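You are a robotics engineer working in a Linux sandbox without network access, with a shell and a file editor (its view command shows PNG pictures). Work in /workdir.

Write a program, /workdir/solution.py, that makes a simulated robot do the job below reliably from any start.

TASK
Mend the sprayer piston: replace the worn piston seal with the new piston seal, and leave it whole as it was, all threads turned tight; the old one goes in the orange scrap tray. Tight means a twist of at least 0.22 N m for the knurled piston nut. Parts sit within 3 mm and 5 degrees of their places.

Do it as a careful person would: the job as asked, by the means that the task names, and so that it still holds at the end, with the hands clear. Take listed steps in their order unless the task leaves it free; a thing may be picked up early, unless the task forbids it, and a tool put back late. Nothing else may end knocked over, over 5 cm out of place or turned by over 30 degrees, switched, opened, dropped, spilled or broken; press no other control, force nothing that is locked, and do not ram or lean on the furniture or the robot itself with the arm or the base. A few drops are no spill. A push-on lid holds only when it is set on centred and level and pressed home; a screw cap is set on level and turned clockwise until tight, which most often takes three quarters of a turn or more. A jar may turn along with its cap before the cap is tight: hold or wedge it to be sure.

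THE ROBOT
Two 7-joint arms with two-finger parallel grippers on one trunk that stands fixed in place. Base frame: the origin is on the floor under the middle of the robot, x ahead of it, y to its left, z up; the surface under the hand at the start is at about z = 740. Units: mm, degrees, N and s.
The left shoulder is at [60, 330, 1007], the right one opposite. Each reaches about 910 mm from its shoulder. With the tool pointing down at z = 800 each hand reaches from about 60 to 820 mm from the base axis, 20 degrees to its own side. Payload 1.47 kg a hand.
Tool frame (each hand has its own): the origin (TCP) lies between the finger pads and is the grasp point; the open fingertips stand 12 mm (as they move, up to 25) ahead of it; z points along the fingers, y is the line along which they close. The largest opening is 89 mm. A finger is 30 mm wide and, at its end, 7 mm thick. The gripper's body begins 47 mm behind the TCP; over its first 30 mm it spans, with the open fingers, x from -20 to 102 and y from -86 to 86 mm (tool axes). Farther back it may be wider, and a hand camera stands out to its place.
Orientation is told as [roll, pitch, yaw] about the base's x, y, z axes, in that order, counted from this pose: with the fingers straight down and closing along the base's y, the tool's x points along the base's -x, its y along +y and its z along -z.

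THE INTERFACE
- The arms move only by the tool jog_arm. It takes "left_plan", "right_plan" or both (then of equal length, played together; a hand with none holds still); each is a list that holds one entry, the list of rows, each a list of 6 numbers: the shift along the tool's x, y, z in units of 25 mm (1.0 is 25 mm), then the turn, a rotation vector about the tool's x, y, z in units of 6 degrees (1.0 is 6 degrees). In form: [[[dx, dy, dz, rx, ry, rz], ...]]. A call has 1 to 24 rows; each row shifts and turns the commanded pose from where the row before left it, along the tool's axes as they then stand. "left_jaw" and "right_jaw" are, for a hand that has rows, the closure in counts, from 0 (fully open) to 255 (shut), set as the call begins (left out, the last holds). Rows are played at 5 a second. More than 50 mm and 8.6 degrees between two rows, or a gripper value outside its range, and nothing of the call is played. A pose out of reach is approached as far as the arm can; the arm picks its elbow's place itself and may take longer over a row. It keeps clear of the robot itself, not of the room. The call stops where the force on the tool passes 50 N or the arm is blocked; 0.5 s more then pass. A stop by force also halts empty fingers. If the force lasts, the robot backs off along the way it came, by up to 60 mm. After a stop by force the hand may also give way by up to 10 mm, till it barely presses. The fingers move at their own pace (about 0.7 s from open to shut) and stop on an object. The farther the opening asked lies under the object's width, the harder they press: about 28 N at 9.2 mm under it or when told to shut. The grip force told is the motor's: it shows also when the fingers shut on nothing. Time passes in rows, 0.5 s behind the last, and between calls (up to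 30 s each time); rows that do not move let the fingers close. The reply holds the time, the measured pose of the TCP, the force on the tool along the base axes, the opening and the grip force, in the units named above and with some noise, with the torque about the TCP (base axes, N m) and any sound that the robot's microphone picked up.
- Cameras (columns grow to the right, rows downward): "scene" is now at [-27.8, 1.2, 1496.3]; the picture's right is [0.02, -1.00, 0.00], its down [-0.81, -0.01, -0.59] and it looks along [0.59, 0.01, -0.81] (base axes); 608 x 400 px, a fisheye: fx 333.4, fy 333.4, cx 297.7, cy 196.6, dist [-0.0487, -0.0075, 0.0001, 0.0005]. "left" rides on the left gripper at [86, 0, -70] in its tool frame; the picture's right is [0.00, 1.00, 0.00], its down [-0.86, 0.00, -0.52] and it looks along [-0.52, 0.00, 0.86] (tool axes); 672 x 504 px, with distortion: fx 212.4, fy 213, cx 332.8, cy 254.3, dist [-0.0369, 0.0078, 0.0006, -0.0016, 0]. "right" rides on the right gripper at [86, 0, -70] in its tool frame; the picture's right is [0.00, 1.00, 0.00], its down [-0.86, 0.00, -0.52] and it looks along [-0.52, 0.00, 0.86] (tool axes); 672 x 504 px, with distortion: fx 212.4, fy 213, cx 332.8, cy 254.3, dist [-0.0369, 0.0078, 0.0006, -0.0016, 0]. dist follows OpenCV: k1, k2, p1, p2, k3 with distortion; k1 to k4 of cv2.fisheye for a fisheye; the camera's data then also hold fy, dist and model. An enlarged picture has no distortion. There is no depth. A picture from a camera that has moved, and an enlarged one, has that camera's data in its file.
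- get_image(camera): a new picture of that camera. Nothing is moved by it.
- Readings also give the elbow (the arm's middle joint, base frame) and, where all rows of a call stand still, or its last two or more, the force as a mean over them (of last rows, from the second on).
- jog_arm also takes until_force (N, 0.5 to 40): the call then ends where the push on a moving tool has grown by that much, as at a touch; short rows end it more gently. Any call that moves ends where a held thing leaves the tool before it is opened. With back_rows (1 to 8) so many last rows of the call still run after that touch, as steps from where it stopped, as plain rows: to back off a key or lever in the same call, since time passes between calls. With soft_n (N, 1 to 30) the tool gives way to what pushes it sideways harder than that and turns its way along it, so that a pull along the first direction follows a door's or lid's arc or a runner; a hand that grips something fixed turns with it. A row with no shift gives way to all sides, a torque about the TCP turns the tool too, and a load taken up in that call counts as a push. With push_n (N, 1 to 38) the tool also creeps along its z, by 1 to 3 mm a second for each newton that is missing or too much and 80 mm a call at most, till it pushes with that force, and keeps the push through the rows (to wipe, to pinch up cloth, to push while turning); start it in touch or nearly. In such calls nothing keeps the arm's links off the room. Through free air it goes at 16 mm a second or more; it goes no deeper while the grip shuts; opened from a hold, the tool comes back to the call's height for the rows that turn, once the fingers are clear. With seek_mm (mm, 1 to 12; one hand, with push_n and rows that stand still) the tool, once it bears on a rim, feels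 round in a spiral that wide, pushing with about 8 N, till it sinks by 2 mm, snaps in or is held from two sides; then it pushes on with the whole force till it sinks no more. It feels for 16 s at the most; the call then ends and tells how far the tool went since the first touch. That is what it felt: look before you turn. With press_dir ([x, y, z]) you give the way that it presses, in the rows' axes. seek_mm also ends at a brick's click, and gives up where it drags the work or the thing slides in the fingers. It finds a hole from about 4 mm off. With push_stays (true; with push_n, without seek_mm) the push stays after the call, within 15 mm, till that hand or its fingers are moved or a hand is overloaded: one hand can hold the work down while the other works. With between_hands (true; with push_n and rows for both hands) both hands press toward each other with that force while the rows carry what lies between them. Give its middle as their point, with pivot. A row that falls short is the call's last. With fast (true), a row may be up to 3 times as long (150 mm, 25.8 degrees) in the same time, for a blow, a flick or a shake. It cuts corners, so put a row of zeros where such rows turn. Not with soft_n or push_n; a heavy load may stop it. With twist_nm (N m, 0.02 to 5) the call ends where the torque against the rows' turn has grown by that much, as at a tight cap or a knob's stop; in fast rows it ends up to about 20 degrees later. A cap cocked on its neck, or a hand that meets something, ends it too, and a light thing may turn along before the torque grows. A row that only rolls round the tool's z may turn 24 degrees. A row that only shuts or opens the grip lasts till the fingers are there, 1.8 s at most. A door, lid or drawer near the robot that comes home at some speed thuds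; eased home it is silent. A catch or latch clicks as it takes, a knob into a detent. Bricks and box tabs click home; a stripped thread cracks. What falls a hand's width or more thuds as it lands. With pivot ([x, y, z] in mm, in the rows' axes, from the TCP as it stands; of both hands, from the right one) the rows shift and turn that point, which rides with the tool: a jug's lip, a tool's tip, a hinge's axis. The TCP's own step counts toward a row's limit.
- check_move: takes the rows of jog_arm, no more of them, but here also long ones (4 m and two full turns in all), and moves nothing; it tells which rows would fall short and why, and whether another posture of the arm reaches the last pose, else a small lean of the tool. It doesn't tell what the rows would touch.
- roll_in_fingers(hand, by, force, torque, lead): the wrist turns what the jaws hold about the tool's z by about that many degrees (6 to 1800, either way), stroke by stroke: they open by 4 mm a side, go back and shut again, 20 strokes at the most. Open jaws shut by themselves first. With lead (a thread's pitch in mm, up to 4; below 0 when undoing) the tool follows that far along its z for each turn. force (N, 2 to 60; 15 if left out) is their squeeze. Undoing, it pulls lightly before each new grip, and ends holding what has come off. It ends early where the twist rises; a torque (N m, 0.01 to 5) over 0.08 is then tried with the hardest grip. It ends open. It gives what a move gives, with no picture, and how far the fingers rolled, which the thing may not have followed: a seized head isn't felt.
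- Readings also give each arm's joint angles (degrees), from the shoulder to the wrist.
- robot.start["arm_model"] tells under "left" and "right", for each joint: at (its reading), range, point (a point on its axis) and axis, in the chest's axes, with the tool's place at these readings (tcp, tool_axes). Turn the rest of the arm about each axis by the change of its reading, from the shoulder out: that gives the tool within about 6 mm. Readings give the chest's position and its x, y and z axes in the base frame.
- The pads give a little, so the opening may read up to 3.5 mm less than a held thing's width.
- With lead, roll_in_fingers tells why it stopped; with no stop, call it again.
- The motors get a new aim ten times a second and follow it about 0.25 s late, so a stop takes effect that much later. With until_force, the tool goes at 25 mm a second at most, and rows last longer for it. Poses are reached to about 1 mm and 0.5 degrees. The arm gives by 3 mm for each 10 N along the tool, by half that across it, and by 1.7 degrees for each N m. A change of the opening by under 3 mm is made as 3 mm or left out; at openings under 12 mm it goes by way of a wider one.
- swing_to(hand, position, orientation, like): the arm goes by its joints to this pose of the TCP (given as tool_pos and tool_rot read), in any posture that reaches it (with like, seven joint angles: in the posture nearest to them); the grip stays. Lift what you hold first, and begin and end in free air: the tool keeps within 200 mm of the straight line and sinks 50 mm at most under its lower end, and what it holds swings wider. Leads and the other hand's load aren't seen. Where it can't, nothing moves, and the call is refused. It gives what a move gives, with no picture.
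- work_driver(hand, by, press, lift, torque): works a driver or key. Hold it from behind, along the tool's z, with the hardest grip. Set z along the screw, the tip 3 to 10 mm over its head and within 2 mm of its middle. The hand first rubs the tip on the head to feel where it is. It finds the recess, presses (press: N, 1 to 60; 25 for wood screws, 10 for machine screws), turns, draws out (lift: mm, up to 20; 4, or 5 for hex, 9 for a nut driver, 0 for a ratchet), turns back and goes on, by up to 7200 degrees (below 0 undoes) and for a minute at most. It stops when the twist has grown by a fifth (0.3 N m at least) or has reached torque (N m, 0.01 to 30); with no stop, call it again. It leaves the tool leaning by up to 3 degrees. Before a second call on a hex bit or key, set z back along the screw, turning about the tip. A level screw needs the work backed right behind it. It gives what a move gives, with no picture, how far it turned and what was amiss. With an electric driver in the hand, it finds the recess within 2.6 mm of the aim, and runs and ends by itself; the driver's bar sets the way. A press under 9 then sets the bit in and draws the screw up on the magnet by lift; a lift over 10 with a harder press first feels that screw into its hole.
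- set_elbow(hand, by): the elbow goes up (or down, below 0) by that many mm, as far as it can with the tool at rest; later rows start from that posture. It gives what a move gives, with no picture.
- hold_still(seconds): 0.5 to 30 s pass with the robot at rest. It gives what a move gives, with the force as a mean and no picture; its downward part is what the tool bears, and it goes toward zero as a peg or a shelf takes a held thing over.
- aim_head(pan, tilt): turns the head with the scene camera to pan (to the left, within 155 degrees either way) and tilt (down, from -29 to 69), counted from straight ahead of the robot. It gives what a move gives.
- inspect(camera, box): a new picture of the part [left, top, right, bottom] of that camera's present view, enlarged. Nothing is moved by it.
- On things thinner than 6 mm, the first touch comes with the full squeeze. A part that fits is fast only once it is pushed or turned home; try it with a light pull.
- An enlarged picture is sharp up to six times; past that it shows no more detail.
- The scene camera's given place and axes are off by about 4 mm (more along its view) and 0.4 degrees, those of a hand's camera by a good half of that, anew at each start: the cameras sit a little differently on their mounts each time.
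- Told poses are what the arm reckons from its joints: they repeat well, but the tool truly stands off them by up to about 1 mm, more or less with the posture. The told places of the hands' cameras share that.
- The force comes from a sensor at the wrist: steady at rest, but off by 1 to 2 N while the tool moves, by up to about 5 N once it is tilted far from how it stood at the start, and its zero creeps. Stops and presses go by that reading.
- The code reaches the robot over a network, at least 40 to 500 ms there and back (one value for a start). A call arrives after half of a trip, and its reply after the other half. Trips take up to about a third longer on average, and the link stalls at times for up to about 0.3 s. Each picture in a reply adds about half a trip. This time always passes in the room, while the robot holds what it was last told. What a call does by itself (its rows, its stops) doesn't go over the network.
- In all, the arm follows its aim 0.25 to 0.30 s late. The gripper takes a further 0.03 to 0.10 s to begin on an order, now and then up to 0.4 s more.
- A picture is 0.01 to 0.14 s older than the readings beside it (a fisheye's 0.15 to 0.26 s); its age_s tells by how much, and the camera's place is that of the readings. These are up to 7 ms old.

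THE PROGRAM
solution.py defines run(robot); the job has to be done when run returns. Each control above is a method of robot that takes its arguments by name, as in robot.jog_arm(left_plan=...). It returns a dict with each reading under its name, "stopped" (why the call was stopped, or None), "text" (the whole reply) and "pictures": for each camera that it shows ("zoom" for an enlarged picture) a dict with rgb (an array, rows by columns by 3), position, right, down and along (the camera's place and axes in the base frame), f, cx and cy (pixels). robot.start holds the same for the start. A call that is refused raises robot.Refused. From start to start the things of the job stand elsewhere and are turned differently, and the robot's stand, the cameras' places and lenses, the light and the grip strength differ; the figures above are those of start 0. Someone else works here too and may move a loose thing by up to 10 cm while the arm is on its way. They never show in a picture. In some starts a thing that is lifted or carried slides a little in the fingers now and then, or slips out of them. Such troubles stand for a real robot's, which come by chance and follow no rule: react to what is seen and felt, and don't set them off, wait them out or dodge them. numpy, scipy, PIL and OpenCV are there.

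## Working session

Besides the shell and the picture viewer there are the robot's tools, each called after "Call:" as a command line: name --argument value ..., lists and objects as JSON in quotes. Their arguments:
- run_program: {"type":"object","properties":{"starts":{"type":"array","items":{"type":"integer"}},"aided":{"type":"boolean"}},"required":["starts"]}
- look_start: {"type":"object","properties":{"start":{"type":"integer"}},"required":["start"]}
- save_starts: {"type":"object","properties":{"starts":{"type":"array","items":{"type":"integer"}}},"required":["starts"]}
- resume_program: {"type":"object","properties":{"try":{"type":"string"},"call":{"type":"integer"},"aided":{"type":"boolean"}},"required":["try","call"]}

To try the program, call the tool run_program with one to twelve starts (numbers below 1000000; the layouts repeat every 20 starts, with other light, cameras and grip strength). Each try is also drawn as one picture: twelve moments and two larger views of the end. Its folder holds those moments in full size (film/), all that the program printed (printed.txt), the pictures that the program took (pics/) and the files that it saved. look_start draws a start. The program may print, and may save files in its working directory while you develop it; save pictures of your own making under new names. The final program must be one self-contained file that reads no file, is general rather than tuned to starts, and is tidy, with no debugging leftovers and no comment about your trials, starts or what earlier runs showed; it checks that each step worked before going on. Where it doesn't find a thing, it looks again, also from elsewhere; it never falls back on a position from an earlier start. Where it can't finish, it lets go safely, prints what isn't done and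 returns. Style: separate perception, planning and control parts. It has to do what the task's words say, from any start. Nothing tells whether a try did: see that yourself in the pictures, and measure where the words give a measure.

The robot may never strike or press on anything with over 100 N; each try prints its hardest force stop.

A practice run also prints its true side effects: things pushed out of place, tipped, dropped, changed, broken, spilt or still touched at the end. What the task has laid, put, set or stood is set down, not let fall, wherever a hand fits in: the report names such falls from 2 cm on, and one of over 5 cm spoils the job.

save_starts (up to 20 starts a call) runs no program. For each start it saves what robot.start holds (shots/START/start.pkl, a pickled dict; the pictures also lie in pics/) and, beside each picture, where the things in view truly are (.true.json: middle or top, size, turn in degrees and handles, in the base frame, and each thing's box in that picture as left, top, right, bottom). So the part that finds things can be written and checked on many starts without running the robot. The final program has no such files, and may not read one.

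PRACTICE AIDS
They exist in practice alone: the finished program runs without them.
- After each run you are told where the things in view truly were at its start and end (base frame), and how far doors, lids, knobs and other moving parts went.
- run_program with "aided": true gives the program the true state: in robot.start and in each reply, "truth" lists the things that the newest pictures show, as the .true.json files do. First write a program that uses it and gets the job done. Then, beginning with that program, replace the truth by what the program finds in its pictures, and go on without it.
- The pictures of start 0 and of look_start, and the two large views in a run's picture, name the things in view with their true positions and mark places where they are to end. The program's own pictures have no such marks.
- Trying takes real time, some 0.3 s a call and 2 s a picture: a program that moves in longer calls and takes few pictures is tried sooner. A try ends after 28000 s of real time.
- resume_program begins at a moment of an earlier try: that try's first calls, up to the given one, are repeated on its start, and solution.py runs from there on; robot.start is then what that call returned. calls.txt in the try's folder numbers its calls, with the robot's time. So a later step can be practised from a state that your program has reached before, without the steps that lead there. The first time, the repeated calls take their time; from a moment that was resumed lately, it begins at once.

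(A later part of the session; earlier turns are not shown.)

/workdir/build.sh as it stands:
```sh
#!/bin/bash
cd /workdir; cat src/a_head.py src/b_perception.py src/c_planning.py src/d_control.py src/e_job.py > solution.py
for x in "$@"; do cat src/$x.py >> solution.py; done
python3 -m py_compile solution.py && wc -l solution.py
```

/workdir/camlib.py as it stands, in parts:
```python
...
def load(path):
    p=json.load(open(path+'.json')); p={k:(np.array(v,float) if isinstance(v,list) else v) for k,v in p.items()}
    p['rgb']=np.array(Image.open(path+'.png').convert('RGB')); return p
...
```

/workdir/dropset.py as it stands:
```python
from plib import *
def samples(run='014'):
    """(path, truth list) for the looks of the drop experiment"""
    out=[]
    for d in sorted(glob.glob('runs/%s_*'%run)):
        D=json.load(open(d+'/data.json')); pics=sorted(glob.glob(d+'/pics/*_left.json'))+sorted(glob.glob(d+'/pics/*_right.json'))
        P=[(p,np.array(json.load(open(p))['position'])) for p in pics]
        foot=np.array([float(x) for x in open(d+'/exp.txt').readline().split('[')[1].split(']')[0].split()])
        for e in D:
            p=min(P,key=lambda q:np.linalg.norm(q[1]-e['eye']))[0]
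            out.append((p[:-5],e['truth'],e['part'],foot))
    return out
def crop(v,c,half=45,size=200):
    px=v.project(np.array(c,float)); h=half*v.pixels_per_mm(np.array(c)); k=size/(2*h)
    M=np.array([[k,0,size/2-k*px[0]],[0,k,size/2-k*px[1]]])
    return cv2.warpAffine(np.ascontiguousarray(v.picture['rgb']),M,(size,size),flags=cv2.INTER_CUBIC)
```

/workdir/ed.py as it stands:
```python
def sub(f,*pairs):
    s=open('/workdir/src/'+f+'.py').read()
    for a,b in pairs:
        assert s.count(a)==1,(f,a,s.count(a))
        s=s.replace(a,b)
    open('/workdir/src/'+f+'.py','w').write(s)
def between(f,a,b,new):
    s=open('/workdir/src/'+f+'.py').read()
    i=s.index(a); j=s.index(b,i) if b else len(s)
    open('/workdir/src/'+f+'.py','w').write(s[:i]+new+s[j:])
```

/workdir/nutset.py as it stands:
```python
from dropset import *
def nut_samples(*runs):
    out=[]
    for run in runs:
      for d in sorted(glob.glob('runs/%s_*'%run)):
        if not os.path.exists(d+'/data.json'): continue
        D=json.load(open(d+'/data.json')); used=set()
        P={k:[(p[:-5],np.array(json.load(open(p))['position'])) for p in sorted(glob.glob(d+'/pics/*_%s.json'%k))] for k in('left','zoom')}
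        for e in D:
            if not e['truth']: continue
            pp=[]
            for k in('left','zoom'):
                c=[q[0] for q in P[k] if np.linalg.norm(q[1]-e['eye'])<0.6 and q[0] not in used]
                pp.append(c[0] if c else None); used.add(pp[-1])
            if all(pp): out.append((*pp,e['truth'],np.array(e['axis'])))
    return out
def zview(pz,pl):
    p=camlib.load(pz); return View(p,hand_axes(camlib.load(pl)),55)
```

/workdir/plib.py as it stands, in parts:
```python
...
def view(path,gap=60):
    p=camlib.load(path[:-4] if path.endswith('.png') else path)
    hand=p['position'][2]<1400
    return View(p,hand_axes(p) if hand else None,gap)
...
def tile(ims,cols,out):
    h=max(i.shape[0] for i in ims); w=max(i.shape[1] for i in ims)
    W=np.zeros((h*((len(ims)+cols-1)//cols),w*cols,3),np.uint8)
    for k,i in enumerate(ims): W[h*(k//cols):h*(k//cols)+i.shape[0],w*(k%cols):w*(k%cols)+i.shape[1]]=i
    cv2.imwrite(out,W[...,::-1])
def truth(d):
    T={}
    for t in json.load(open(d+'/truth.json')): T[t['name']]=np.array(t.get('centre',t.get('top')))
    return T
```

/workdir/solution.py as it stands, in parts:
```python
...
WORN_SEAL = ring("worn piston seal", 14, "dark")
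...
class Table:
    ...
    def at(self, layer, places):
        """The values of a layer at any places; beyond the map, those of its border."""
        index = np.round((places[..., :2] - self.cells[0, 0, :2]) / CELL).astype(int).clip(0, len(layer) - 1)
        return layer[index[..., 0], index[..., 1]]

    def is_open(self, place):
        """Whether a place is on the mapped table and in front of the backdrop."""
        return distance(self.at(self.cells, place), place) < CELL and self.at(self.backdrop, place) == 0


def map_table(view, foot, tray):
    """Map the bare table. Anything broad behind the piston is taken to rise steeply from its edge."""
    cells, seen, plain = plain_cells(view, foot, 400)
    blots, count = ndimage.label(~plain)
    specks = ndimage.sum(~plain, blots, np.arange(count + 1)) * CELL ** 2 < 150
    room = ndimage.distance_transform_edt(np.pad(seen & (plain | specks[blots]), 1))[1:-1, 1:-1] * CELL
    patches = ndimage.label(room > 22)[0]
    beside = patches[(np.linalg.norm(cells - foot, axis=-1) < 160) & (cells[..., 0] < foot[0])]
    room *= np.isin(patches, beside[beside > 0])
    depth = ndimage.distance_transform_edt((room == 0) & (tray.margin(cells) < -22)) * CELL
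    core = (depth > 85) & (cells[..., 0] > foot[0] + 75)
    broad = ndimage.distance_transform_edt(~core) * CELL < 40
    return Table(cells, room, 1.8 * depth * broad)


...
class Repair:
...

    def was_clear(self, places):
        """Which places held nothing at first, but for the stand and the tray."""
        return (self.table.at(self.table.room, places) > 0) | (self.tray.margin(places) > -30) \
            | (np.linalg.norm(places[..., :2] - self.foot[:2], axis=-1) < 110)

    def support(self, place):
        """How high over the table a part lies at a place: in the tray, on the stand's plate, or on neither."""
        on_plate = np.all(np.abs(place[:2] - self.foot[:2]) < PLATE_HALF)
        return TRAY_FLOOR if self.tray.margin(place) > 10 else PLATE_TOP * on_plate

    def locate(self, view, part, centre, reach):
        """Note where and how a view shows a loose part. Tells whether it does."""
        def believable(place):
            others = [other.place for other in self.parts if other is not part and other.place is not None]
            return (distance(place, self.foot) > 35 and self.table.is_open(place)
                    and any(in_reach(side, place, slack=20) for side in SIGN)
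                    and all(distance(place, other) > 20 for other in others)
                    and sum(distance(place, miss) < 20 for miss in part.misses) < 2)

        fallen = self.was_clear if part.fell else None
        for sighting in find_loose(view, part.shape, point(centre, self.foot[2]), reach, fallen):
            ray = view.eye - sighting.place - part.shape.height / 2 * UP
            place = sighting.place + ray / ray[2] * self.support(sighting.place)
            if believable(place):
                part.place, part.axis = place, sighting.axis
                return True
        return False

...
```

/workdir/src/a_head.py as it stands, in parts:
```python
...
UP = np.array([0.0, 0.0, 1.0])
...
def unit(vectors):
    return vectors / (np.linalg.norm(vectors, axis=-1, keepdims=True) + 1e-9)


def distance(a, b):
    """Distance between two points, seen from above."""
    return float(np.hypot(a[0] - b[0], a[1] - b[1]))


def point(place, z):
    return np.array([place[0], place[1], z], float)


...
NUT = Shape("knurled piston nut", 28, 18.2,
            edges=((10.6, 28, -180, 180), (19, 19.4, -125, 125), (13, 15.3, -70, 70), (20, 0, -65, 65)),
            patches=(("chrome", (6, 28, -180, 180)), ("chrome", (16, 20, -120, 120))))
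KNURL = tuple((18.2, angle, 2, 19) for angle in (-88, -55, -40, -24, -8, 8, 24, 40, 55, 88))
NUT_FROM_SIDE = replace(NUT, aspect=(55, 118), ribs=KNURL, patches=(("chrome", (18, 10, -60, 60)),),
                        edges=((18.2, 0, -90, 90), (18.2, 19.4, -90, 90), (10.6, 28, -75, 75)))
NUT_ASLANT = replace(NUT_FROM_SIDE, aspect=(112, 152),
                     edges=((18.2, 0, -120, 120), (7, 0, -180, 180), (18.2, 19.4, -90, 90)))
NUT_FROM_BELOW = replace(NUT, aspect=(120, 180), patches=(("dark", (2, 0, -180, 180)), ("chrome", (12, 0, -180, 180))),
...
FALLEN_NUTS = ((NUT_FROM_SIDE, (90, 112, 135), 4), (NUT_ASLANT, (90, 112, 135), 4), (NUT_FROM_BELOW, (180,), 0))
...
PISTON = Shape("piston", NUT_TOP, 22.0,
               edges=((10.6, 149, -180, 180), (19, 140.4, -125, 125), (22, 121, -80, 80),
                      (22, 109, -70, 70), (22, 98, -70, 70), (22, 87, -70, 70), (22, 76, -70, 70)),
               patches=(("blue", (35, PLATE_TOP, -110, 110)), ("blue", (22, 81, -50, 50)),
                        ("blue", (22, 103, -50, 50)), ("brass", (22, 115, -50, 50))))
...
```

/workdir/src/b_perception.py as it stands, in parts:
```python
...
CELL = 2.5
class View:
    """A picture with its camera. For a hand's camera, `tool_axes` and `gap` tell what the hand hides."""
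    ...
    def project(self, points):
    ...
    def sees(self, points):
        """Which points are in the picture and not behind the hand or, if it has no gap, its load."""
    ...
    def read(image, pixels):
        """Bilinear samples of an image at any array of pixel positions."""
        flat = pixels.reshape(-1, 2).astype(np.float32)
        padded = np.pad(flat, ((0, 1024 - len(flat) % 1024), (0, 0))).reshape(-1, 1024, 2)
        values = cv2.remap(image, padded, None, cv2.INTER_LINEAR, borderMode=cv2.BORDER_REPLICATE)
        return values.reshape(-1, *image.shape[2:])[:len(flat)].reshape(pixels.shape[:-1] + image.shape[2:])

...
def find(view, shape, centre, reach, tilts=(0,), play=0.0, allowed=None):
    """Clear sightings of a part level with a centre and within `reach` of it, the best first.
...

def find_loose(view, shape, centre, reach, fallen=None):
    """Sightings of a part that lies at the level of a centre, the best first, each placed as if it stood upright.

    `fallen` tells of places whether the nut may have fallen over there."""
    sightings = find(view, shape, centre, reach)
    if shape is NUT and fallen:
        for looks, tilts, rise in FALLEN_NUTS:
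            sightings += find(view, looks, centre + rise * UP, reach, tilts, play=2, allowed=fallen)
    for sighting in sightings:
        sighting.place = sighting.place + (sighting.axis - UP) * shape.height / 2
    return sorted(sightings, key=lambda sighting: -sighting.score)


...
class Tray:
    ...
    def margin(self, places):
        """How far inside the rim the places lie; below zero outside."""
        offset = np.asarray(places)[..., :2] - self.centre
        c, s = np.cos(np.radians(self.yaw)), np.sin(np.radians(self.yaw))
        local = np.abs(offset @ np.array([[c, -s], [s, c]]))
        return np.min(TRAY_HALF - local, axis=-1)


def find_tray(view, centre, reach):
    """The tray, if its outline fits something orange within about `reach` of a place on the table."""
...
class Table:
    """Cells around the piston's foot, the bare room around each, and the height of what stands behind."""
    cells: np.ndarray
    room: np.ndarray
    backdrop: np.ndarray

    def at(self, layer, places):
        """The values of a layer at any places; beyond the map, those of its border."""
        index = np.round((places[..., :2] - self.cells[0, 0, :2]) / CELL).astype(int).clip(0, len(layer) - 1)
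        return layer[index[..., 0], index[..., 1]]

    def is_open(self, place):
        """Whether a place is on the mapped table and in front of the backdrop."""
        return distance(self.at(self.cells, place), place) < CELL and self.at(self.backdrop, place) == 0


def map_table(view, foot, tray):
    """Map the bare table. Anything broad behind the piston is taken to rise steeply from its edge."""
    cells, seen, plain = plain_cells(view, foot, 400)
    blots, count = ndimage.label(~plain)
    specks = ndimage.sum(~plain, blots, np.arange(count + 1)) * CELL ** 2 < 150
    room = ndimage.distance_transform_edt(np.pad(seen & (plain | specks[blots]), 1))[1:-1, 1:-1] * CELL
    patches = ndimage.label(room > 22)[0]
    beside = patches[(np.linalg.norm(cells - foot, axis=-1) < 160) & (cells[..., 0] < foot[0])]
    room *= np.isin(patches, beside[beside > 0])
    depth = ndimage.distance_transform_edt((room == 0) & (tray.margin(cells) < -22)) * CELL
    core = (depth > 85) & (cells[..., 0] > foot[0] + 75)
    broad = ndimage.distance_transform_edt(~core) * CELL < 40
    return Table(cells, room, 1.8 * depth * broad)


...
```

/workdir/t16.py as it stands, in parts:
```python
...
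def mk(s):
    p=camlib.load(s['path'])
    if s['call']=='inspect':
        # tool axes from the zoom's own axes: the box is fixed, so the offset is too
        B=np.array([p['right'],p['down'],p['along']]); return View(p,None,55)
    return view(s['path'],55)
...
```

```bash
cd /workdir; cat plib.py; cat t16.py | head -30; cat src/z_fault.py; cat src/z_debug.py
```

```text
import json, glob, numpy as np, cv2, time, os
import camlib
exec(''.join(open('/workdir/src/'+f+'.py').read() for f in ['a_head','b_perception','c_planning','d_control','e_job']))
CAM=np.array([[0,1,0],[-.857,0,-.515],[-.515,0,.857]])
def hand_axes(p):
    A=np.array([p['right'],p['down'],p['along']]); return A.T@CAM
def view(path,gap=60):
    p=camlib.load(path[:-4] if path.endswith('.png') else path)
    hand=p['position'][2]<1400
    return View(p,hand_axes(p) if hand else None,gap)
def overlay(v,shape,s,half=45,size=260):
    px=outline(v,shape,s.place,s.axis,8)[0]
    c=px.mean(0); h=max(half*v.pixels_per_mm(s.place),np.abs(px-c).max()+4); k=size/(2*h)
    M=np.array([[k,0,size/2-k*c[0]],[0,k,size/2-k*c[1]]])
    im=cv2.warpAffine(np.ascontiguousarray(v.picture['rgb']),M,(size,size),flags=cv2.INTER_CUBIC)
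    for q in px: 
        u=(q-c)*k+size/2; cv2.circle(im,(int(round(u[0])),int(round(u[1]))),1 if size>300 else 0,(0,255,0),-1)
    return im
def tile(ims,cols,out):
    h=max(i.shape[0] for i in ims); w=max(i.shape[1] for i in ims)
    W=np.zeros((h*((len(ims)+cols-1)//cols),w*cols,3),np.uint8)
    for k,i in enumerate(ims): W[h*(k//cols):h*(k//cols)+i.shape[0],w*(k%cols):w*(k%cols)+i.shape[1]]=i
    cv2.imwrite(out,W[...,::-1])
def truth(d):
    T={}
    for t in json.load(open(d+'/truth.json')): T[t['name']]=np.array(t.get('centre',t.get('top')))
    return T
from looks17 import *
from dropset import crop
from multiprocessing import Pool
A=looks('019')
def mk(s):
    p=camlib.load(s['path'])
    if s['call']=='inspect':
        # tool axes from the zoom's own axes: the box is fixed, so the offset is too
        B=np.array([p['right'],p['down'],p['along']]); return View(p,None,55)
    return view(s['path'],55)
S=[s for s in A if 'knurl' in s['T'] and s['T']['knurl'][0][0][2]<790 and s['cam']!='scene' and s['call']=='inspect' and 'closely' in s['who'] and 'approach' in s['who'] and s['T']['knurl'][0][1]>45]
S=[s for s in S if mk(s).sees(s['T']['knurl'][0][0])]
def job(s):
    c,t=s['T']['knurl'][0]; v=mk(s); R=[]
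    for k,(looks_,tilts,rise) in enumerate(FALLEN_NUTS): R+=[(x,looks_,k) for x in find(v,looks_,point(c,740+rise),15,tilts,play=2)[:1]]
    R+=[(x,NUT,9) for x in find(v,NUT,point(c,740),15)[:1]]
    R.sort(key=lambda r:-r[0].score)
    im=overlay(v,R[0][1],R[0][0],32,260) if R else crop(v,c,32,260)
    for i,(x,l,k) in enumerate(R[:2]): cv2.putText(im,'T%d k%d %.0f a%.0f s%.2f'%(t,k,np.degrees(np.arccos(min(1,x.axis[2]))),np.degrees(np.arccos(unit(v.eye-x.place)@x.axis)),x.score),(2,14+16*i),0,0.5,(255,255,0),1)
    return im
if __name__=='__main__':
    print(len(S))
    with Pool(2) as p: tile(p.map(job,S[:30]),6,'v/a.png')

# ---- practice only: leave parts in awkward places and let the recovery deal with them ----
_take=Repair.take; _count={}; _rng=[None]
def _faulty_take(self,part,side):
    arm=_take(self,part,side)
    if _rng[0] is None: _rng[0]=np.random.default_rng(int(abs(self.foot[0]*1000+self.foot[1]*77)))
    rng=_rng[0]; step=[f.name for f in _tb.extract_stack() if f.name in('set_aside','scrap','fit')][0]
    key=(id(part),step)
    if key in _count: return arm
    _count[key]=1
    kind='side' if part is self.nut and rng.random()<(0.2 if step=='set_aside' else 0.9) else rng.choice(['plate','rod','none'],p=[0.4,0.3,0.3])
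    if part is self.nut and step=='set_aside' and kind!='side': kind='none'
    if kind=='none' or arm is not self.fitter: return arm
    log('FAULT',step,part.shape.name,kind)
    if kind=='side':
        taken=[(o.place,85) for o in self.parts if o.place is not None]+[(self.foot,rng.uniform(140,190)),(self.tray.centre,120)]
        place=parking_place(self.table,self.foot,(arm.side,),taken)
        arm.travel(place,leaning_yaw(arm.side,place)+rng.uniform(0,15)); arm.move(arm.aim,lean=rng.uniform(61,66)); arm.move(place+85*UP)
        arm.feel(place+39*UP,step=5) or arm.feel(place+19*UP,force=4,step=2)
        arm.release(49); arm.travel(place,arm.yaw)
    elif kind=='rod':
        a=rng.uniform(0,6.28); d=rng.uniform(0,2.5 if part is self.nut else 5)
        off=arm.look_at_load(9); yaw=easy_yaw(arm.side,self.foot); off=np.zeros(3) if off is None else off
        arm.travel(self.foot-tool_axes(yaw)@off+d*np.array([np.cos(a),np.sin(a),0]),yaw); log('FAULT off',d)
        arm.release(62)
    else:
        a=rng.uniform(80,280); u=np.array([np.cos(np.radians(a)),np.sin(np.radians(a)),0])
        edge=min(40/max(abs(u[0]),1e-6),60/max(abs(u[1]),1e-6)); d=max(edge+rng.uniform(-10,22),52)
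        place=self.foot+d*u; log('FAULT at',a,d)
        yaw=min(usable_yaws(arm.side,place),key=lambda y:angle_between(y+180,a))
        arm.travel(place+5*u,yaw,-15); arm.feel(place+5*u+50*UP,step=5)
        arm.release(2*part.shape.radius+10); arm.travel(place,yaw)
    raise Slipped
Repair.take=_faulty_take


# ---- development logging only ----
import time as _time, traceback as _tb, sys as _sys
_LOG=open('log.txt','w',buffering=1); _T0=_time.time()
def log(*a): print(*a,file=_LOG)
class _Spy:
    def __init__(s,r): s._r=r; s.start=r.start; s.Refused=r.Refused; s.n=0; s.seen={}
    def __getattr__(s,name):
        f=getattr(s._r,name)
        def call(**k):
            who=[fr.name for fr in _tb.extract_stack()[-6:-1] if fr.name not in('play','call','wrapped','attempt','carry','run','_run','<module>')]
            try: r=f(**k)
            except s._r.Refused as e: log('REFUSED',name,e); raise
            s.n+=1
            h='right' if ('right_plan' in k or 'right' in (k.get('hand'),k.get('camera'))) else 'left'
            o={a:b for a,b in k.items() if not a.endswith(('_plan','like','box','camera','hand'))}
            ex=[l for l in r['text'].split('\n') if any(w in l for w in('reach','sound','felt','sank','went','thud','click','crack'))]
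            if name in('get_image','inspect','aim_head'): log(s.n,r.get('time'),name,k.get('camera'),'/'.join(who[-3:]))
            else: log(s.n,r['time'],'/'.join(who[-3:]),h[0],r[h+'_tool_pos'],r[h+'_tool_rot'],'F',r[h+'_force'],'Tz',r[h+'_torque'][2],'w',r[h+'_gripper_width'],r[h+'_finger_force'],'j',round(r[h+'_joint angles'][0]),round(r[h+'_joint angles'][6]),*[f'{a.split("_")[0]}={b}' for a,b in o.items() if 'jaw' not in a],(r['stopped'] or '')[:110],*ex)
            for t in r.get('truth',[]):
                if 'centre' in t and any(w in t['name'] for w in('piston','ring','gland','tray')):
                    pass
            if r.get('truth') and name in('get_image','inspect'):
                log('      TRUE',*['%s%s t%s'%(t['name'][:5],[int(x) for x in t['centre']],t.get('tilt')) for t in r['truth'] if 'centre' in t and any(w in t['name'] for w in('piston','ring','gland','tray'))])
            return r
        return call
def _trace(name,show):
    owner,attr=(globals(),name) if '.' not in name else (globals()[name.split('.')[0]],name.split('.')[1])
    f=owner[attr] if isinstance(owner,dict) else getattr(owner,attr)
    def wrapped(*a,**k):
        r=f(*a,**k); log('   >>',attr,show(r,*a)); return r
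    if isinstance(owner,dict): owner[attr]=wrapped
    else: setattr(owner,attr,wrapped)
_s=lambda s:'%s e%.2f c%.2f tilt%.1f'%(s.place.round(1),s.edges,s.colour,np.degrees(np.arccos(min(1,s.axis[2]))))
_trace('find',lambda r,v,sh,*a:[sh.name[:7]]+[_s(s) for s in r[:2]])
_trace('find_tray',lambda r,*a:r)
_trace('is_bare',lambda r,*a:r)
_trace('find_held',lambda r,v,sh,tcp,ax,*a:(sh.name[:7],((r.place-tcp)@ax).round(2).tolist(),_s(r)))
_trace('Arm.look_at_load',lambda r,a,*b:(r is not None,np.round(a.camera_errors,1).tolist()[-1:]))
_trace('Repair.locate',lambda r,s,v,p,*a:(r,p.shape.name[:7],np.round(p.place,1).tolist() if r else '',np.round(p.axis,2).tolist()))
_trace('Repair.feel_on_rod',lambda r,*a:r)
_trace('plan_grasp',lambda r,*a:np.round(r).tolist())
_trace('Arm.wring',lambda r,*a:r)
_trace('Arm.comes_along',lambda r,*a:r)
_trace('Repair.measure_piston',lambda r,s,*a:(r,s.foot))
_trace('Repair.feel_nut_top',lambda r,s,*a:r)
_run=run
def run(robot):
    _run(_Spy(robot)); log('END real',_time.time()-_T0)
```

```bash
cd /workdir; cat > mk17.py <<'E'
import t16, t10, plib, pickle, sys
from plib import *
from nutset import nut_samples, zview
D=[]
def slim(v): return (v.picture, v.tool_axes, v.gap, v.eye)
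boss={0,2,4,6,8,10,11,13,15,17,19,21,23,25,27}
for i,s in enumerate(t16.S):
    if i!=16: D.append((slim(t16.mk(s)),s['T']['knurl'][0][0],90,'boss' if i in boss else 'hole'))
for s in t10.S:
    if s['call']=='inspect' and t10.mk(s).sees(s['T']['knurl'][0][0]): D.append((slim(t10.mk(s)),*s['T']['knurl'][0],'hole'))
for k,(pl,pz,T,ax) in enumerate(nut_samples('015')): D.append((slim(zview(pz,pl)),np.array(T['centre']),T['tilt'],{7:'any',8:'boss',9:'boss',10:'boss',11:'boss'}.get(k,'hole')))
for s in t16.A:
    if 'knurl' in s['T'] and s['T']['knurl'][0][0][2]<790 and s['call']=='inspect' and 'approach' in s['who'] and s['T']['knurl'][0][1]==0:
        v=t16.mk(s); c=s['T']['knurl'][0][0]
        if distance(v.project(c),(v.picture['cx'],v.picture['cy']))<90: D.append((slim(v),c,0,'boss'))
pickle.dump(D,open('v/d17.pkl','wb')); print(len(D))
E
cat > t17.py <<'E'
import plib, pickle, sys
from plib import *
cv2.setNumThreads(1)
D=pickle.load(open('v/d17.pkl','rb'))
hole=(("dark",(2,0,-180,180)),("chrome",(18,10,-60,60)))
BASE=FALLEN_NUTS
def variants(name):
    if name=='0': return BASE
    side=replace(NUT_FROM_SIDE,aspect=(50,110)); asl=replace(NUT_ASLANT,aspect=(102,152),patches=hole)
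    if 'b' in name: side=replace(side,edges=side.edges+((13,25,-80,80),))
    if 't' in name: 
        top=replace(NUT_FROM_SIDE,aspect=(45,80),edges=((18.2,0,-75,75),(18.2,19.4,-110,110),(13,25,-100,100),(10.6,28,-110,110)))
        return ((top,(90,112),4),(replace(side,aspect=(75,110)),(90,112,135),4),(asl,(90,112,135),4),BASE[2])
    return ((side,(90,112,135),4),(asl,(90,112,135),4),BASE[2])
def job(name,i):
    (p,ax,gap,eye),c,t,face=D[i]; v=View(p,ax,gap); v.eye=eye; plib.FALLEN_NUTS=variants(name)
    r=plib.find_loose(v,NUT,point(c,740),20,lambda m:m[...,0]>0)
    def ok(x):
        tilt=np.degrees(np.arccos(min(1,x.axis[2]))); return abs(tilt-t)<26 and (face=='any' or (unit(v.eye-x.place)@x.axis>0)==(face=='boss'))
    g=max([x.score for x in r if ok(x)],default=0); b=max([x.score for x in r if not ok(x)],default=0)
    return '%d%s:%s%.0f/%.0f'%(t,face[0],'' if g>b else '!!',g*100,b*100)
for name in sys.argv[1:]:
    R=[job(name,i) for i in range(len(D))]; print(name,sum('!!' in r for r in R),'of',len(R),*R,flush=True)
E
time timeout 400 python3 mk17.py; ls -la v/d17.pkl
```

```text
54
-rw-r--r-- 1 agent agent 55113705 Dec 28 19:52 v/d17.pkl
real	0m12.538s
user	0m7.695s
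sys	0m1.837s
```

```bash
cd /workdir; time (timeout 500 python3 t17.py 0 a > v/o1.txt & timeout 500 python3 t17.py b t > v/o2.txt; wait); cat v/o1.txt v/o2.txt
```

```text
0 12 of 54 90b:!!0/37 90h:53/0 90b:53/46 90h:52/0 90b:!!0/52 90h:55/0 90b:!!0/45 90h:59/46 90b:!!0/48 90h:55/0 90b:49/40 90b:56/48 90h:59/0 90b:!!0/48 90h:63/0 90b:!!0/47 90b:51/48 90h:50/0 90b:46/42 90h:44/0 90b:!!0/41 90h:50/0 90b:!!0/50 90h:45/0 90b:!!0/44 90h:47/0 90b:57/49 112h:51/48 180h:63/46 180h:52/36 180h:46/0 180h:63/0 180h:51/0 180h:46/0 180h:42/0 180h:62/0 135h:52/0 135h:44/0 180h:36/0 180h:31/0 180h:57/0 180h:56/0 137h:49/0 137h:53/0 90h:!!51/59 90a:57/38 90b:53/49 90b:52/42 0b:58/0 0b:52/50 0b:!!52/56 0b:!!50/55 0b:49/34 0b:52/48
a 4 of 54 90b:!!0/37 90h:53/45 90b:53/46 90h:52/37 90b:56/50 90h:55/49 90b:53/45 90h:59/50 90b:50/0 90h:55/48 90b:49/40 90b:56/0 90h:59/50 90b:49/0 90h:63/55 90b:48/47 90b:51/0 90h:50/46 90b:46/0 90h:44/38 90b:48/0 90h:50/44 90b:60/32 90h:45/42 90b:60/31 90h:47/47 90b:57/0 112h:51/48 180h:63/46 180h:52/35 180h:46/0 180h:63/0 180h:51/0 180h:46/0 180h:42/0 180h:62/0 135h:52/0 135h:44/0 180h:36/0 180h:31/0 180h:57/0 180h:56/0 137h:55/0 137h:53/0 90h:!!55/59 90a:57/0 90b:53/34 90b:52/30 0b:58/0 0b:52/50 0b:!!52/56 0b:!!50/55 0b:49/0 0b:52/48
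b 7 of 54 90b:!!0/35 90h:53/43 90b:50/46 90h:52/37 90b:52/50 90h:55/39 90b:52/45 90h:59/46 90b:50/0 90h:55/42 90b:47/40 90b:57/0 90h:59/46 90b:48/0 90h:63/48 90b:!!43/47 90b:48/0 90h:50/42 90b:49/0 90h:!!44/45 90b:49/0 90h:50/42 90b:59/32 90h:45/37 90b:58/31 90h:47/43 90b:56/0 112h:51/48 180h:63/46 180h:52/35 180h:46/0 180h:63/0 180h:51/0 180h:46/0 180h:42/0 180h:62/0 135h:52/0 135h:40/0 180h:36/0 180h:!!31/34 180h:57/0 180h:56/0 137h:55/0 137h:53/0 90h:55/47 90a:56/0 90b:!!0/34 90b:39/30 0b:58/0 0b:52/50 0b:!!52/56 0b:!!50/55 0b:49/0 0b:52/48
t 5 of 54 90b:!!0/37 90h:53/39 90b:48/46 90h:52/37 90b:!!48/50 90h:55/41 90b:!!36/45 90h:59/46 90b:45/0 90h:55/40 90b:44/40 90b:53/0 90h:59/44 90b:49/0 90h:63/39 90b:49/47 90b:43/0 90h:50/41 90b:47/0 90h:44/0 90b:46/0 90h:50/43 90b:57/32 90h:45/0 90b:54/31 90h:47/0 90b:52/0 112h:51/48 180h:63/46 180h:52/35 180h:46/0 180h:63/0 180h:51/0 180h:46/0 180h:42/0 180h:62/0 135h:52/0 135h:44/0 180h:36/0 180h:31/0 180h:57/0 180h:56/0 137h:55/0 137h:53/0 90h:55/49 90a:57/0 90b:52/34 90b:51/39 0b:58/0 0b:52/50 0b:!!52/56 0b:!!50/55 0b:49/0 0b:52/48
real	4m59.786s
user	8m11.902s
sys	0m36.261s
```

```bash
cd /workdir; cat t15.py; cat ed.py; cat looks17.py; ls runs | tr '\n' ' ' | cut -c1-3000; df -h /workdir | tail -1
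```

```text
# head views: piston, new seal, tray
from plib import *
from multiprocessing import Pool
def job(d):
    T=truth(d); out=[]
    p=sorted(glob.glob(d+'/pics/*_zoom.png'))[0]; v=view(p)
    foot=point(T['brass gland'],740); r=find(v,PISTON,WORK_AREA,380)
    if not r: return d,'NO PISTON'
    v.eye+=foot-r[0].place
    n=find_loose(v,NEW_SEAL,foot,380); tray=find_tray(v,foot,380)
    tc=T.get('orange scrap tray',T.get('scrap'))
    return d[5:],'piston %.1f %.2f n%d'%(distance(r[0].place,foot),r[0].score,len(r)),'seal',['%.1f %.2f'%(distance(x.place,T['new piston seal']),x.score) for x in n],'tray',tray and '%.1f %.2f'%(distance(tray.centre,tc),tray.score)
if __name__=='__main__':
    with Pool(2) as p:
        for r in p.map(job,sorted(glob.glob('runs/009_*')+glob.glob('runs/010_*'))): print(*r)
def sub(f,*pairs):
    s=open('/workdir/src/'+f+'.py').read()
    for a,b in pairs:
        assert s.count(a)==1,(f,a,s.count(a))
        s=s.replace(a,b)
    open('/workdir/src/'+f+'.py','w').write(s)
def between(f,a,b,new):
    s=open('/workdir/src/'+f+'.py').read()
    i=s.index(a); j=s.index(b,i) if b else len(s)
    open('/workdir/src/'+f+'.py','w').write(s[:i]+new+s[j:])
from plib import *
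import re
def looks(run='017'):
    """(picture path, kind, nut centre, nut tilt, foot, tray centre) for hand looks"""
    out=[]
    for d in sorted(glob.glob('runs/%s_*'%run)):
        L=open(d+'/log.txt').read().split('\n')
        pics=sorted(p[:-5] for p in glob.glob(d+'/pics/*.json') if not os.path.basename(p).startswith('000'))
        ev=[(i,l) for i,l in enumerate(L) if re.match(r'\d+ \S+ (get_image|inspect)',l)]
        if len(ev)!=len(pics): print(d,len(ev),len(pics))
        foot=[l for l in L if 'measure_piston (True' in l][0]; foot=np.array(eval(re.search(r'\[.*\]',foot)[0]))
        for (i,l),p in zip(ev,pics):
            if 'TRUE' not in L[i+1]: continue
            T={}
            for m in re.finditer(r'([a-z][a-z ]{4})\[(.*?)\] t(\S+)',L[i+1]): T.setdefault(m[1].strip(),[]).append((np.array(eval(m[2]),float)+0.5,eval(m[3])))
            out.append(dict(path=p,who=l.split()[-1],cam=l.split()[3],call=l.split()[2],T=T,foot=foot))
    return out
if __name__=='__main__':
    import collections
    S=looks(); print(len(S))
    print(collections.Counter((s['T']['knurl'][0][1]) for s in S if 'knurl' in s['T'] and s['T']['knurl'][0][0][2]<790))
    print(collections.Counter((s['call'],s['cam'],s['who']) for s in S))
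    print(sorted(set((s['path'][9:17],tuple(s['T']['knurl'][0][0]),s['T']['knurl'][0][1]) for s in S if 'knurl' in s['T'] and s['T']['knurl'][0][0][2]<790)))
002_start0 003_start0 004_start0 005_start0 006_start0 007_start0 007_start13 007_start15 008_start0 008_start1 008_start3 008_start8 009_start20 009_start21 009_start22 009_start23 009_start24 009_start25 009_start26 009_start27 009_start28 009_start29 009_start30 009_start31 010_start32 010_start33 010_start34 010_start35 010_start36 010_start37 010_start38 010_start39 011_start40 011_start41 011_start44 011_start47 011_start49 011_start52 011_start55 011_start58 012_start47 012_start49 012_start52 012_start55 013_start47 013_start49 013_start60 013_start61 013_start62 013_start63 013_start64 013_start65 013_start66 013_start71 013_start75 013_start78 014_start100 014_start108 014_start110 014_start113 014_start114 014_start116 014_start117 014_start119 015_start128 015_start130 015_start133 015_start134 015_start136 015_start137 016_start78 017_start148 017_start150 017_start153 017_start156 017_start157 017_start159 018_start168 018_start170 018_start173 018_start176 018_start177 018_start179 019_start168 019_start170 019_start173 019_start176 019_start177 019_start179 020_start177 
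/dev/vda        252G  3.0G   79G   4% /
```

```bash
cd /workdir; cat > e1.py <<'E'
from ed import *
sub('a_head',
('aspect=(55, 118), ribs=KNURL','aspect=(50, 110), ribs=KNURL'),
('''NUT_ASLANT = replace(NUT_FROM_SIDE, aspect=(112, 152),
''','''NUT_ASLANT = replace(NUT_FROM_SIDE, aspect=(102, 152), patches=(("dark", (2, 0, -180, 180)), *NUT_FROM_SIDE.patches),
'''))
sub('b_perception',
('''def find_loose(view, shape, centre, reach, fallen=None):
    """Sightings of a part that lies at the level of a centre, the best first, each placed as if it stood upright.

    `fallen` tells of places whether the nut may have fallen over there."""
    sightings = find(view, shape, centre, reach)
    if shape is NUT and fallen:
        for looks, tilts, rise in FALLEN_NUTS:
            sightings += find(view, looks, centre + rise * UP, reach, tilts, play=2, allowed=fallen)
''','''def find_loose(view, shape, centre, reach, allowed=None, fallen=False):
    """Sightings of a part that lies at the level of a centre, the best first, each placed as if it stood upright."""
    sightings = find(view, shape, centre, reach, allowed=allowed)
    if shape is NUT and fallen:
        for looks, tilts, rise in FALLEN_NUTS:
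            sightings += find(view, looks, centre + rise * UP, reach, tilts, play=2, allowed=allowed)
'''),
('''    """Cells around the piston's foot, the bare room around each, and the height of what stands behind."""
    cells: np.ndarray
    room: np.ndarray
    backdrop: np.ndarray
''','''    """A map of the table around the piston's foot, as it was at first."""
    cells: np.ndarray
    room: np.ndarray         # how far the bare table reaches round each cell
    cover: np.ndarray        # how far each cell is from roomy table or from the tray
    backdrop: np.ndarray     # the height of what stands behind the piston
'''),
('''    depth = ndimage.distance_transform_edt((room == 0) & (tray.margin(cells) < -22)) * CELL
    core = (depth > 85) & (cells[..., 0] > foot[0] + 75)
    broad = ndimage.distance_transform_edt(~core) * CELL < 40
    return Table(cells, room, 1.8 * depth * broad)
''','''    cover = ndimage.distance_transform_edt((room == 0) & (tray.margin(cells) < -22)) * CELL
    core = (cover > 85) & (cells[..., 0] > foot[0] + 75)
    broad = ndimage.distance_transform_edt(~core) * CELL < 40
    return Table(cells, room, cover, 1.8 * cover * broad)
'''))
E
python3 e1.py; cat > t18.py <<'E'
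from plib import *
cv2.setNumThreads(1)
ims=[]
for d in sorted(glob.glob('runs/009_*')+glob.glob('runs/010_*')):
    T=truth(d); v=view(sorted(glob.glob(d+'/pics/*_zoom.png'))[0])
    foot=point(T['brass gland'],740); r=find(v,PISTON,foot,30); v.eye+=foot-r[0].place
    tray=find_tray(v,foot,380); t=map_table(v,foot,tray)
    im=v.read(v.picture['rgb'].astype(np.float32),v.project(t.cells)).astype(np.uint8)
    ok=(t.cover<25)|(np.linalg.norm(t.cells-foot,axis=-1)<110)
    im[~ok]=im[~ok]*[1,0.5,0.5]; im[~v.sees(t.cells)]=0
    im=np.ascontiguousarray(im[::-1,::-1]); cv2.putText(im,d[-2:],(2,14),0,0.5,(255,255,0),1); cv2.circle(im,(160,160),int(280/2.5),(0,255,0),1); ims.append(im)
tile(ims,5,'v/a.png')
E
time python3 t18.py
```

```text
real	0m15.348s
user	0m14.472s
sys	0m0.239s
```

View /workdir/v/a.png

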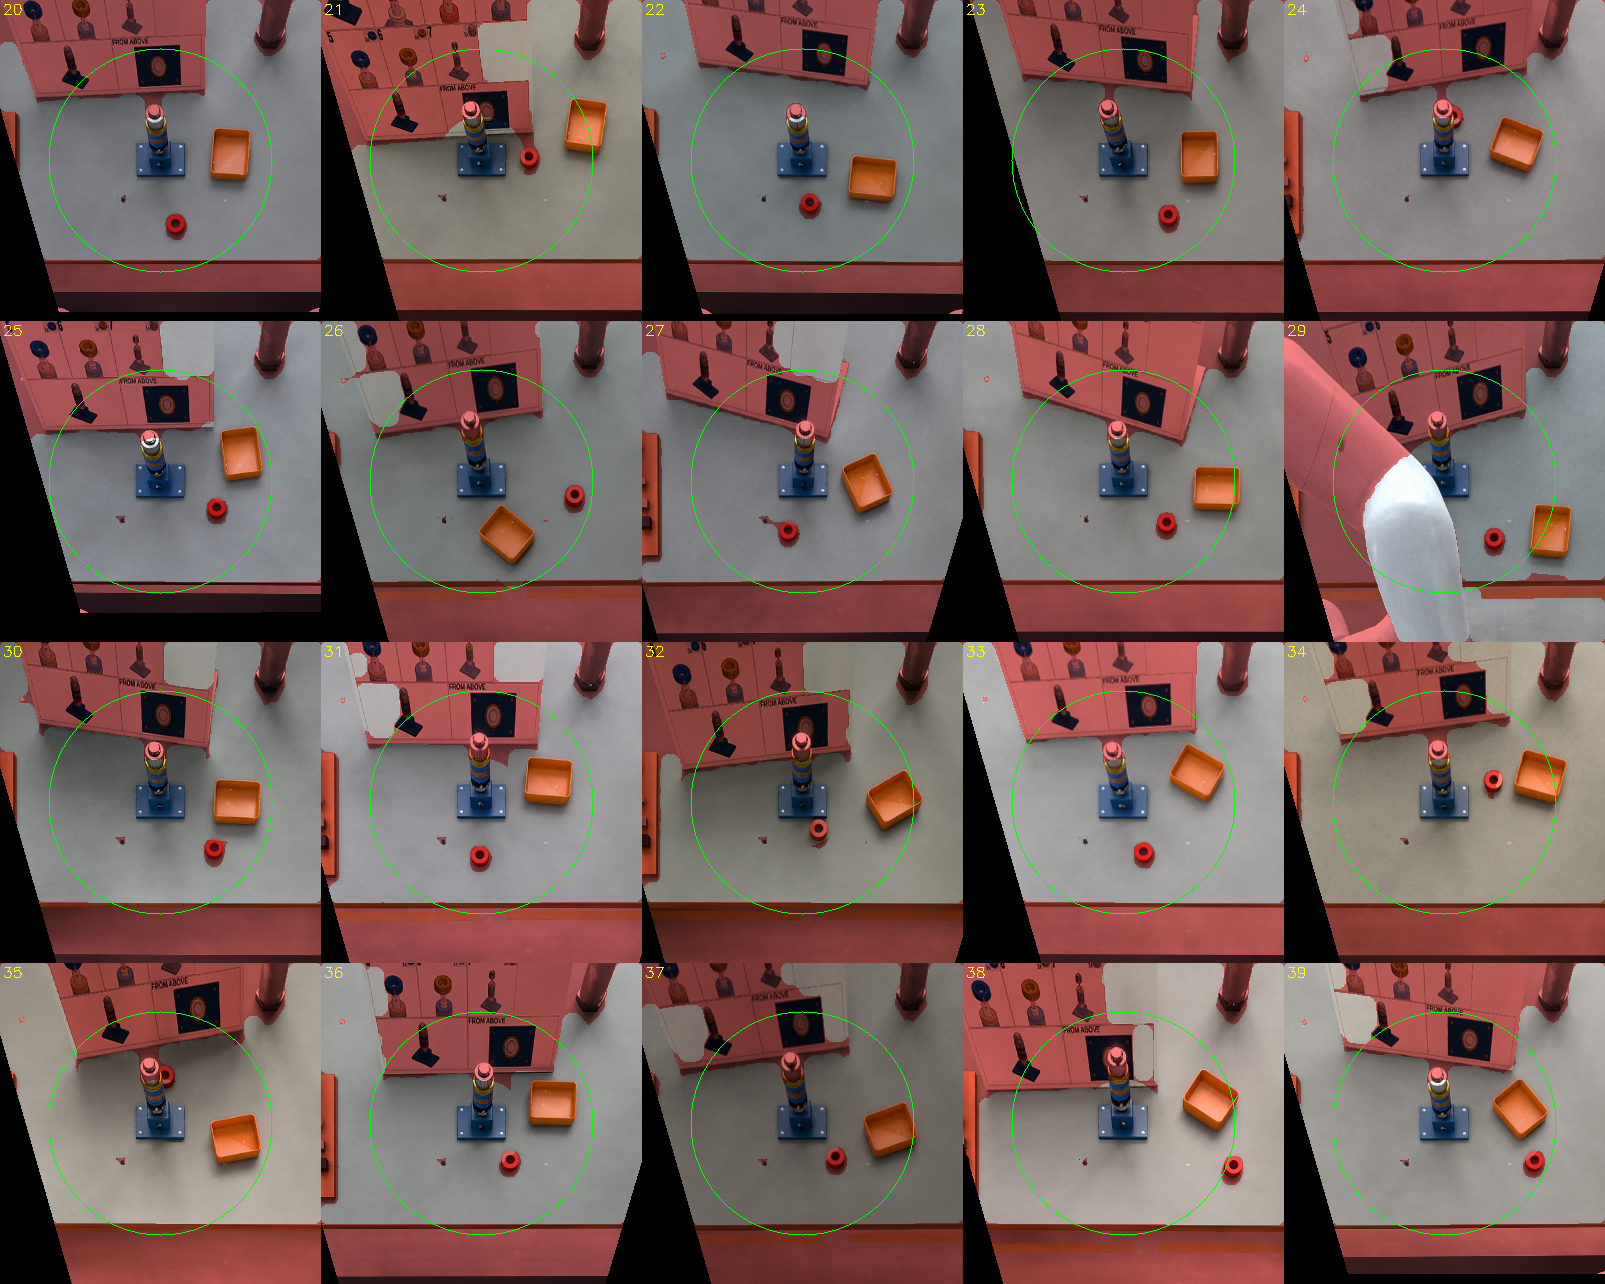

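```bash
cd /workdir; cat > e1.py <<'E'
from ed import *
sub('b_perception',
('''    cover: np.ndarray        # how far each cell is from roomy table or from the tray
''','''    worktop: np.ndarray      # whether a cell is among the things of the job, not on what stands around them
'''),
('''    def is_open(self, place):
''','''    def on_worktop(self, places):
        return self.at(self.worktop, places)

    def is_open(self, place):
'''),
('''    patches = ndimage.label(room > 22)[0]
    beside = patches[(np.linalg.norm(cells - foot, axis=-1) < 160) & (cells[..., 0] < foot[0])]
''','''    patches, from_foot = ndimage.label(room > 22)[0], np.linalg.norm(cells - foot, axis=-1)
    beside = patches[(from_foot < 160) & (cells[..., 0] < foot[0])]
'''),
('''    return Table(cells, room, cover, 1.8 * cover * broad)
''','''    return Table(cells, room, ndimage.binary_fill_holes((cover < 25) | (from_foot < 110)), 1.8 * cover * broad)
'''))
between('e_job','    def was_clear(self','    def support(self','')
sub('e_job',
('''        fallen = self.was_clear if part.fell else None
        for sighting in find_loose(view, part.shape, point(centre, self.foot[2]), reach, fallen):
''','''        allowed = self.table.on_worktop if part.shape in (NUT, WORN_SEAL) else None     # no colour tells these
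        for sighting in find_loose(view, part.shape, point(centre, self.foot[2]), reach, allowed, part.fell):
'''))
E
python3 e1.py; ./build.sh z_debug z_fault; python3 -c "import ast;ast.parse(open('solution.py').read())"; awk 'length>120{print FILENAME": "FNR": "length}' src/[a-e]_*.py; cp -r src bak/src_021
```

```text
1412 solution.py
src/d_control.py: 216: 123
```

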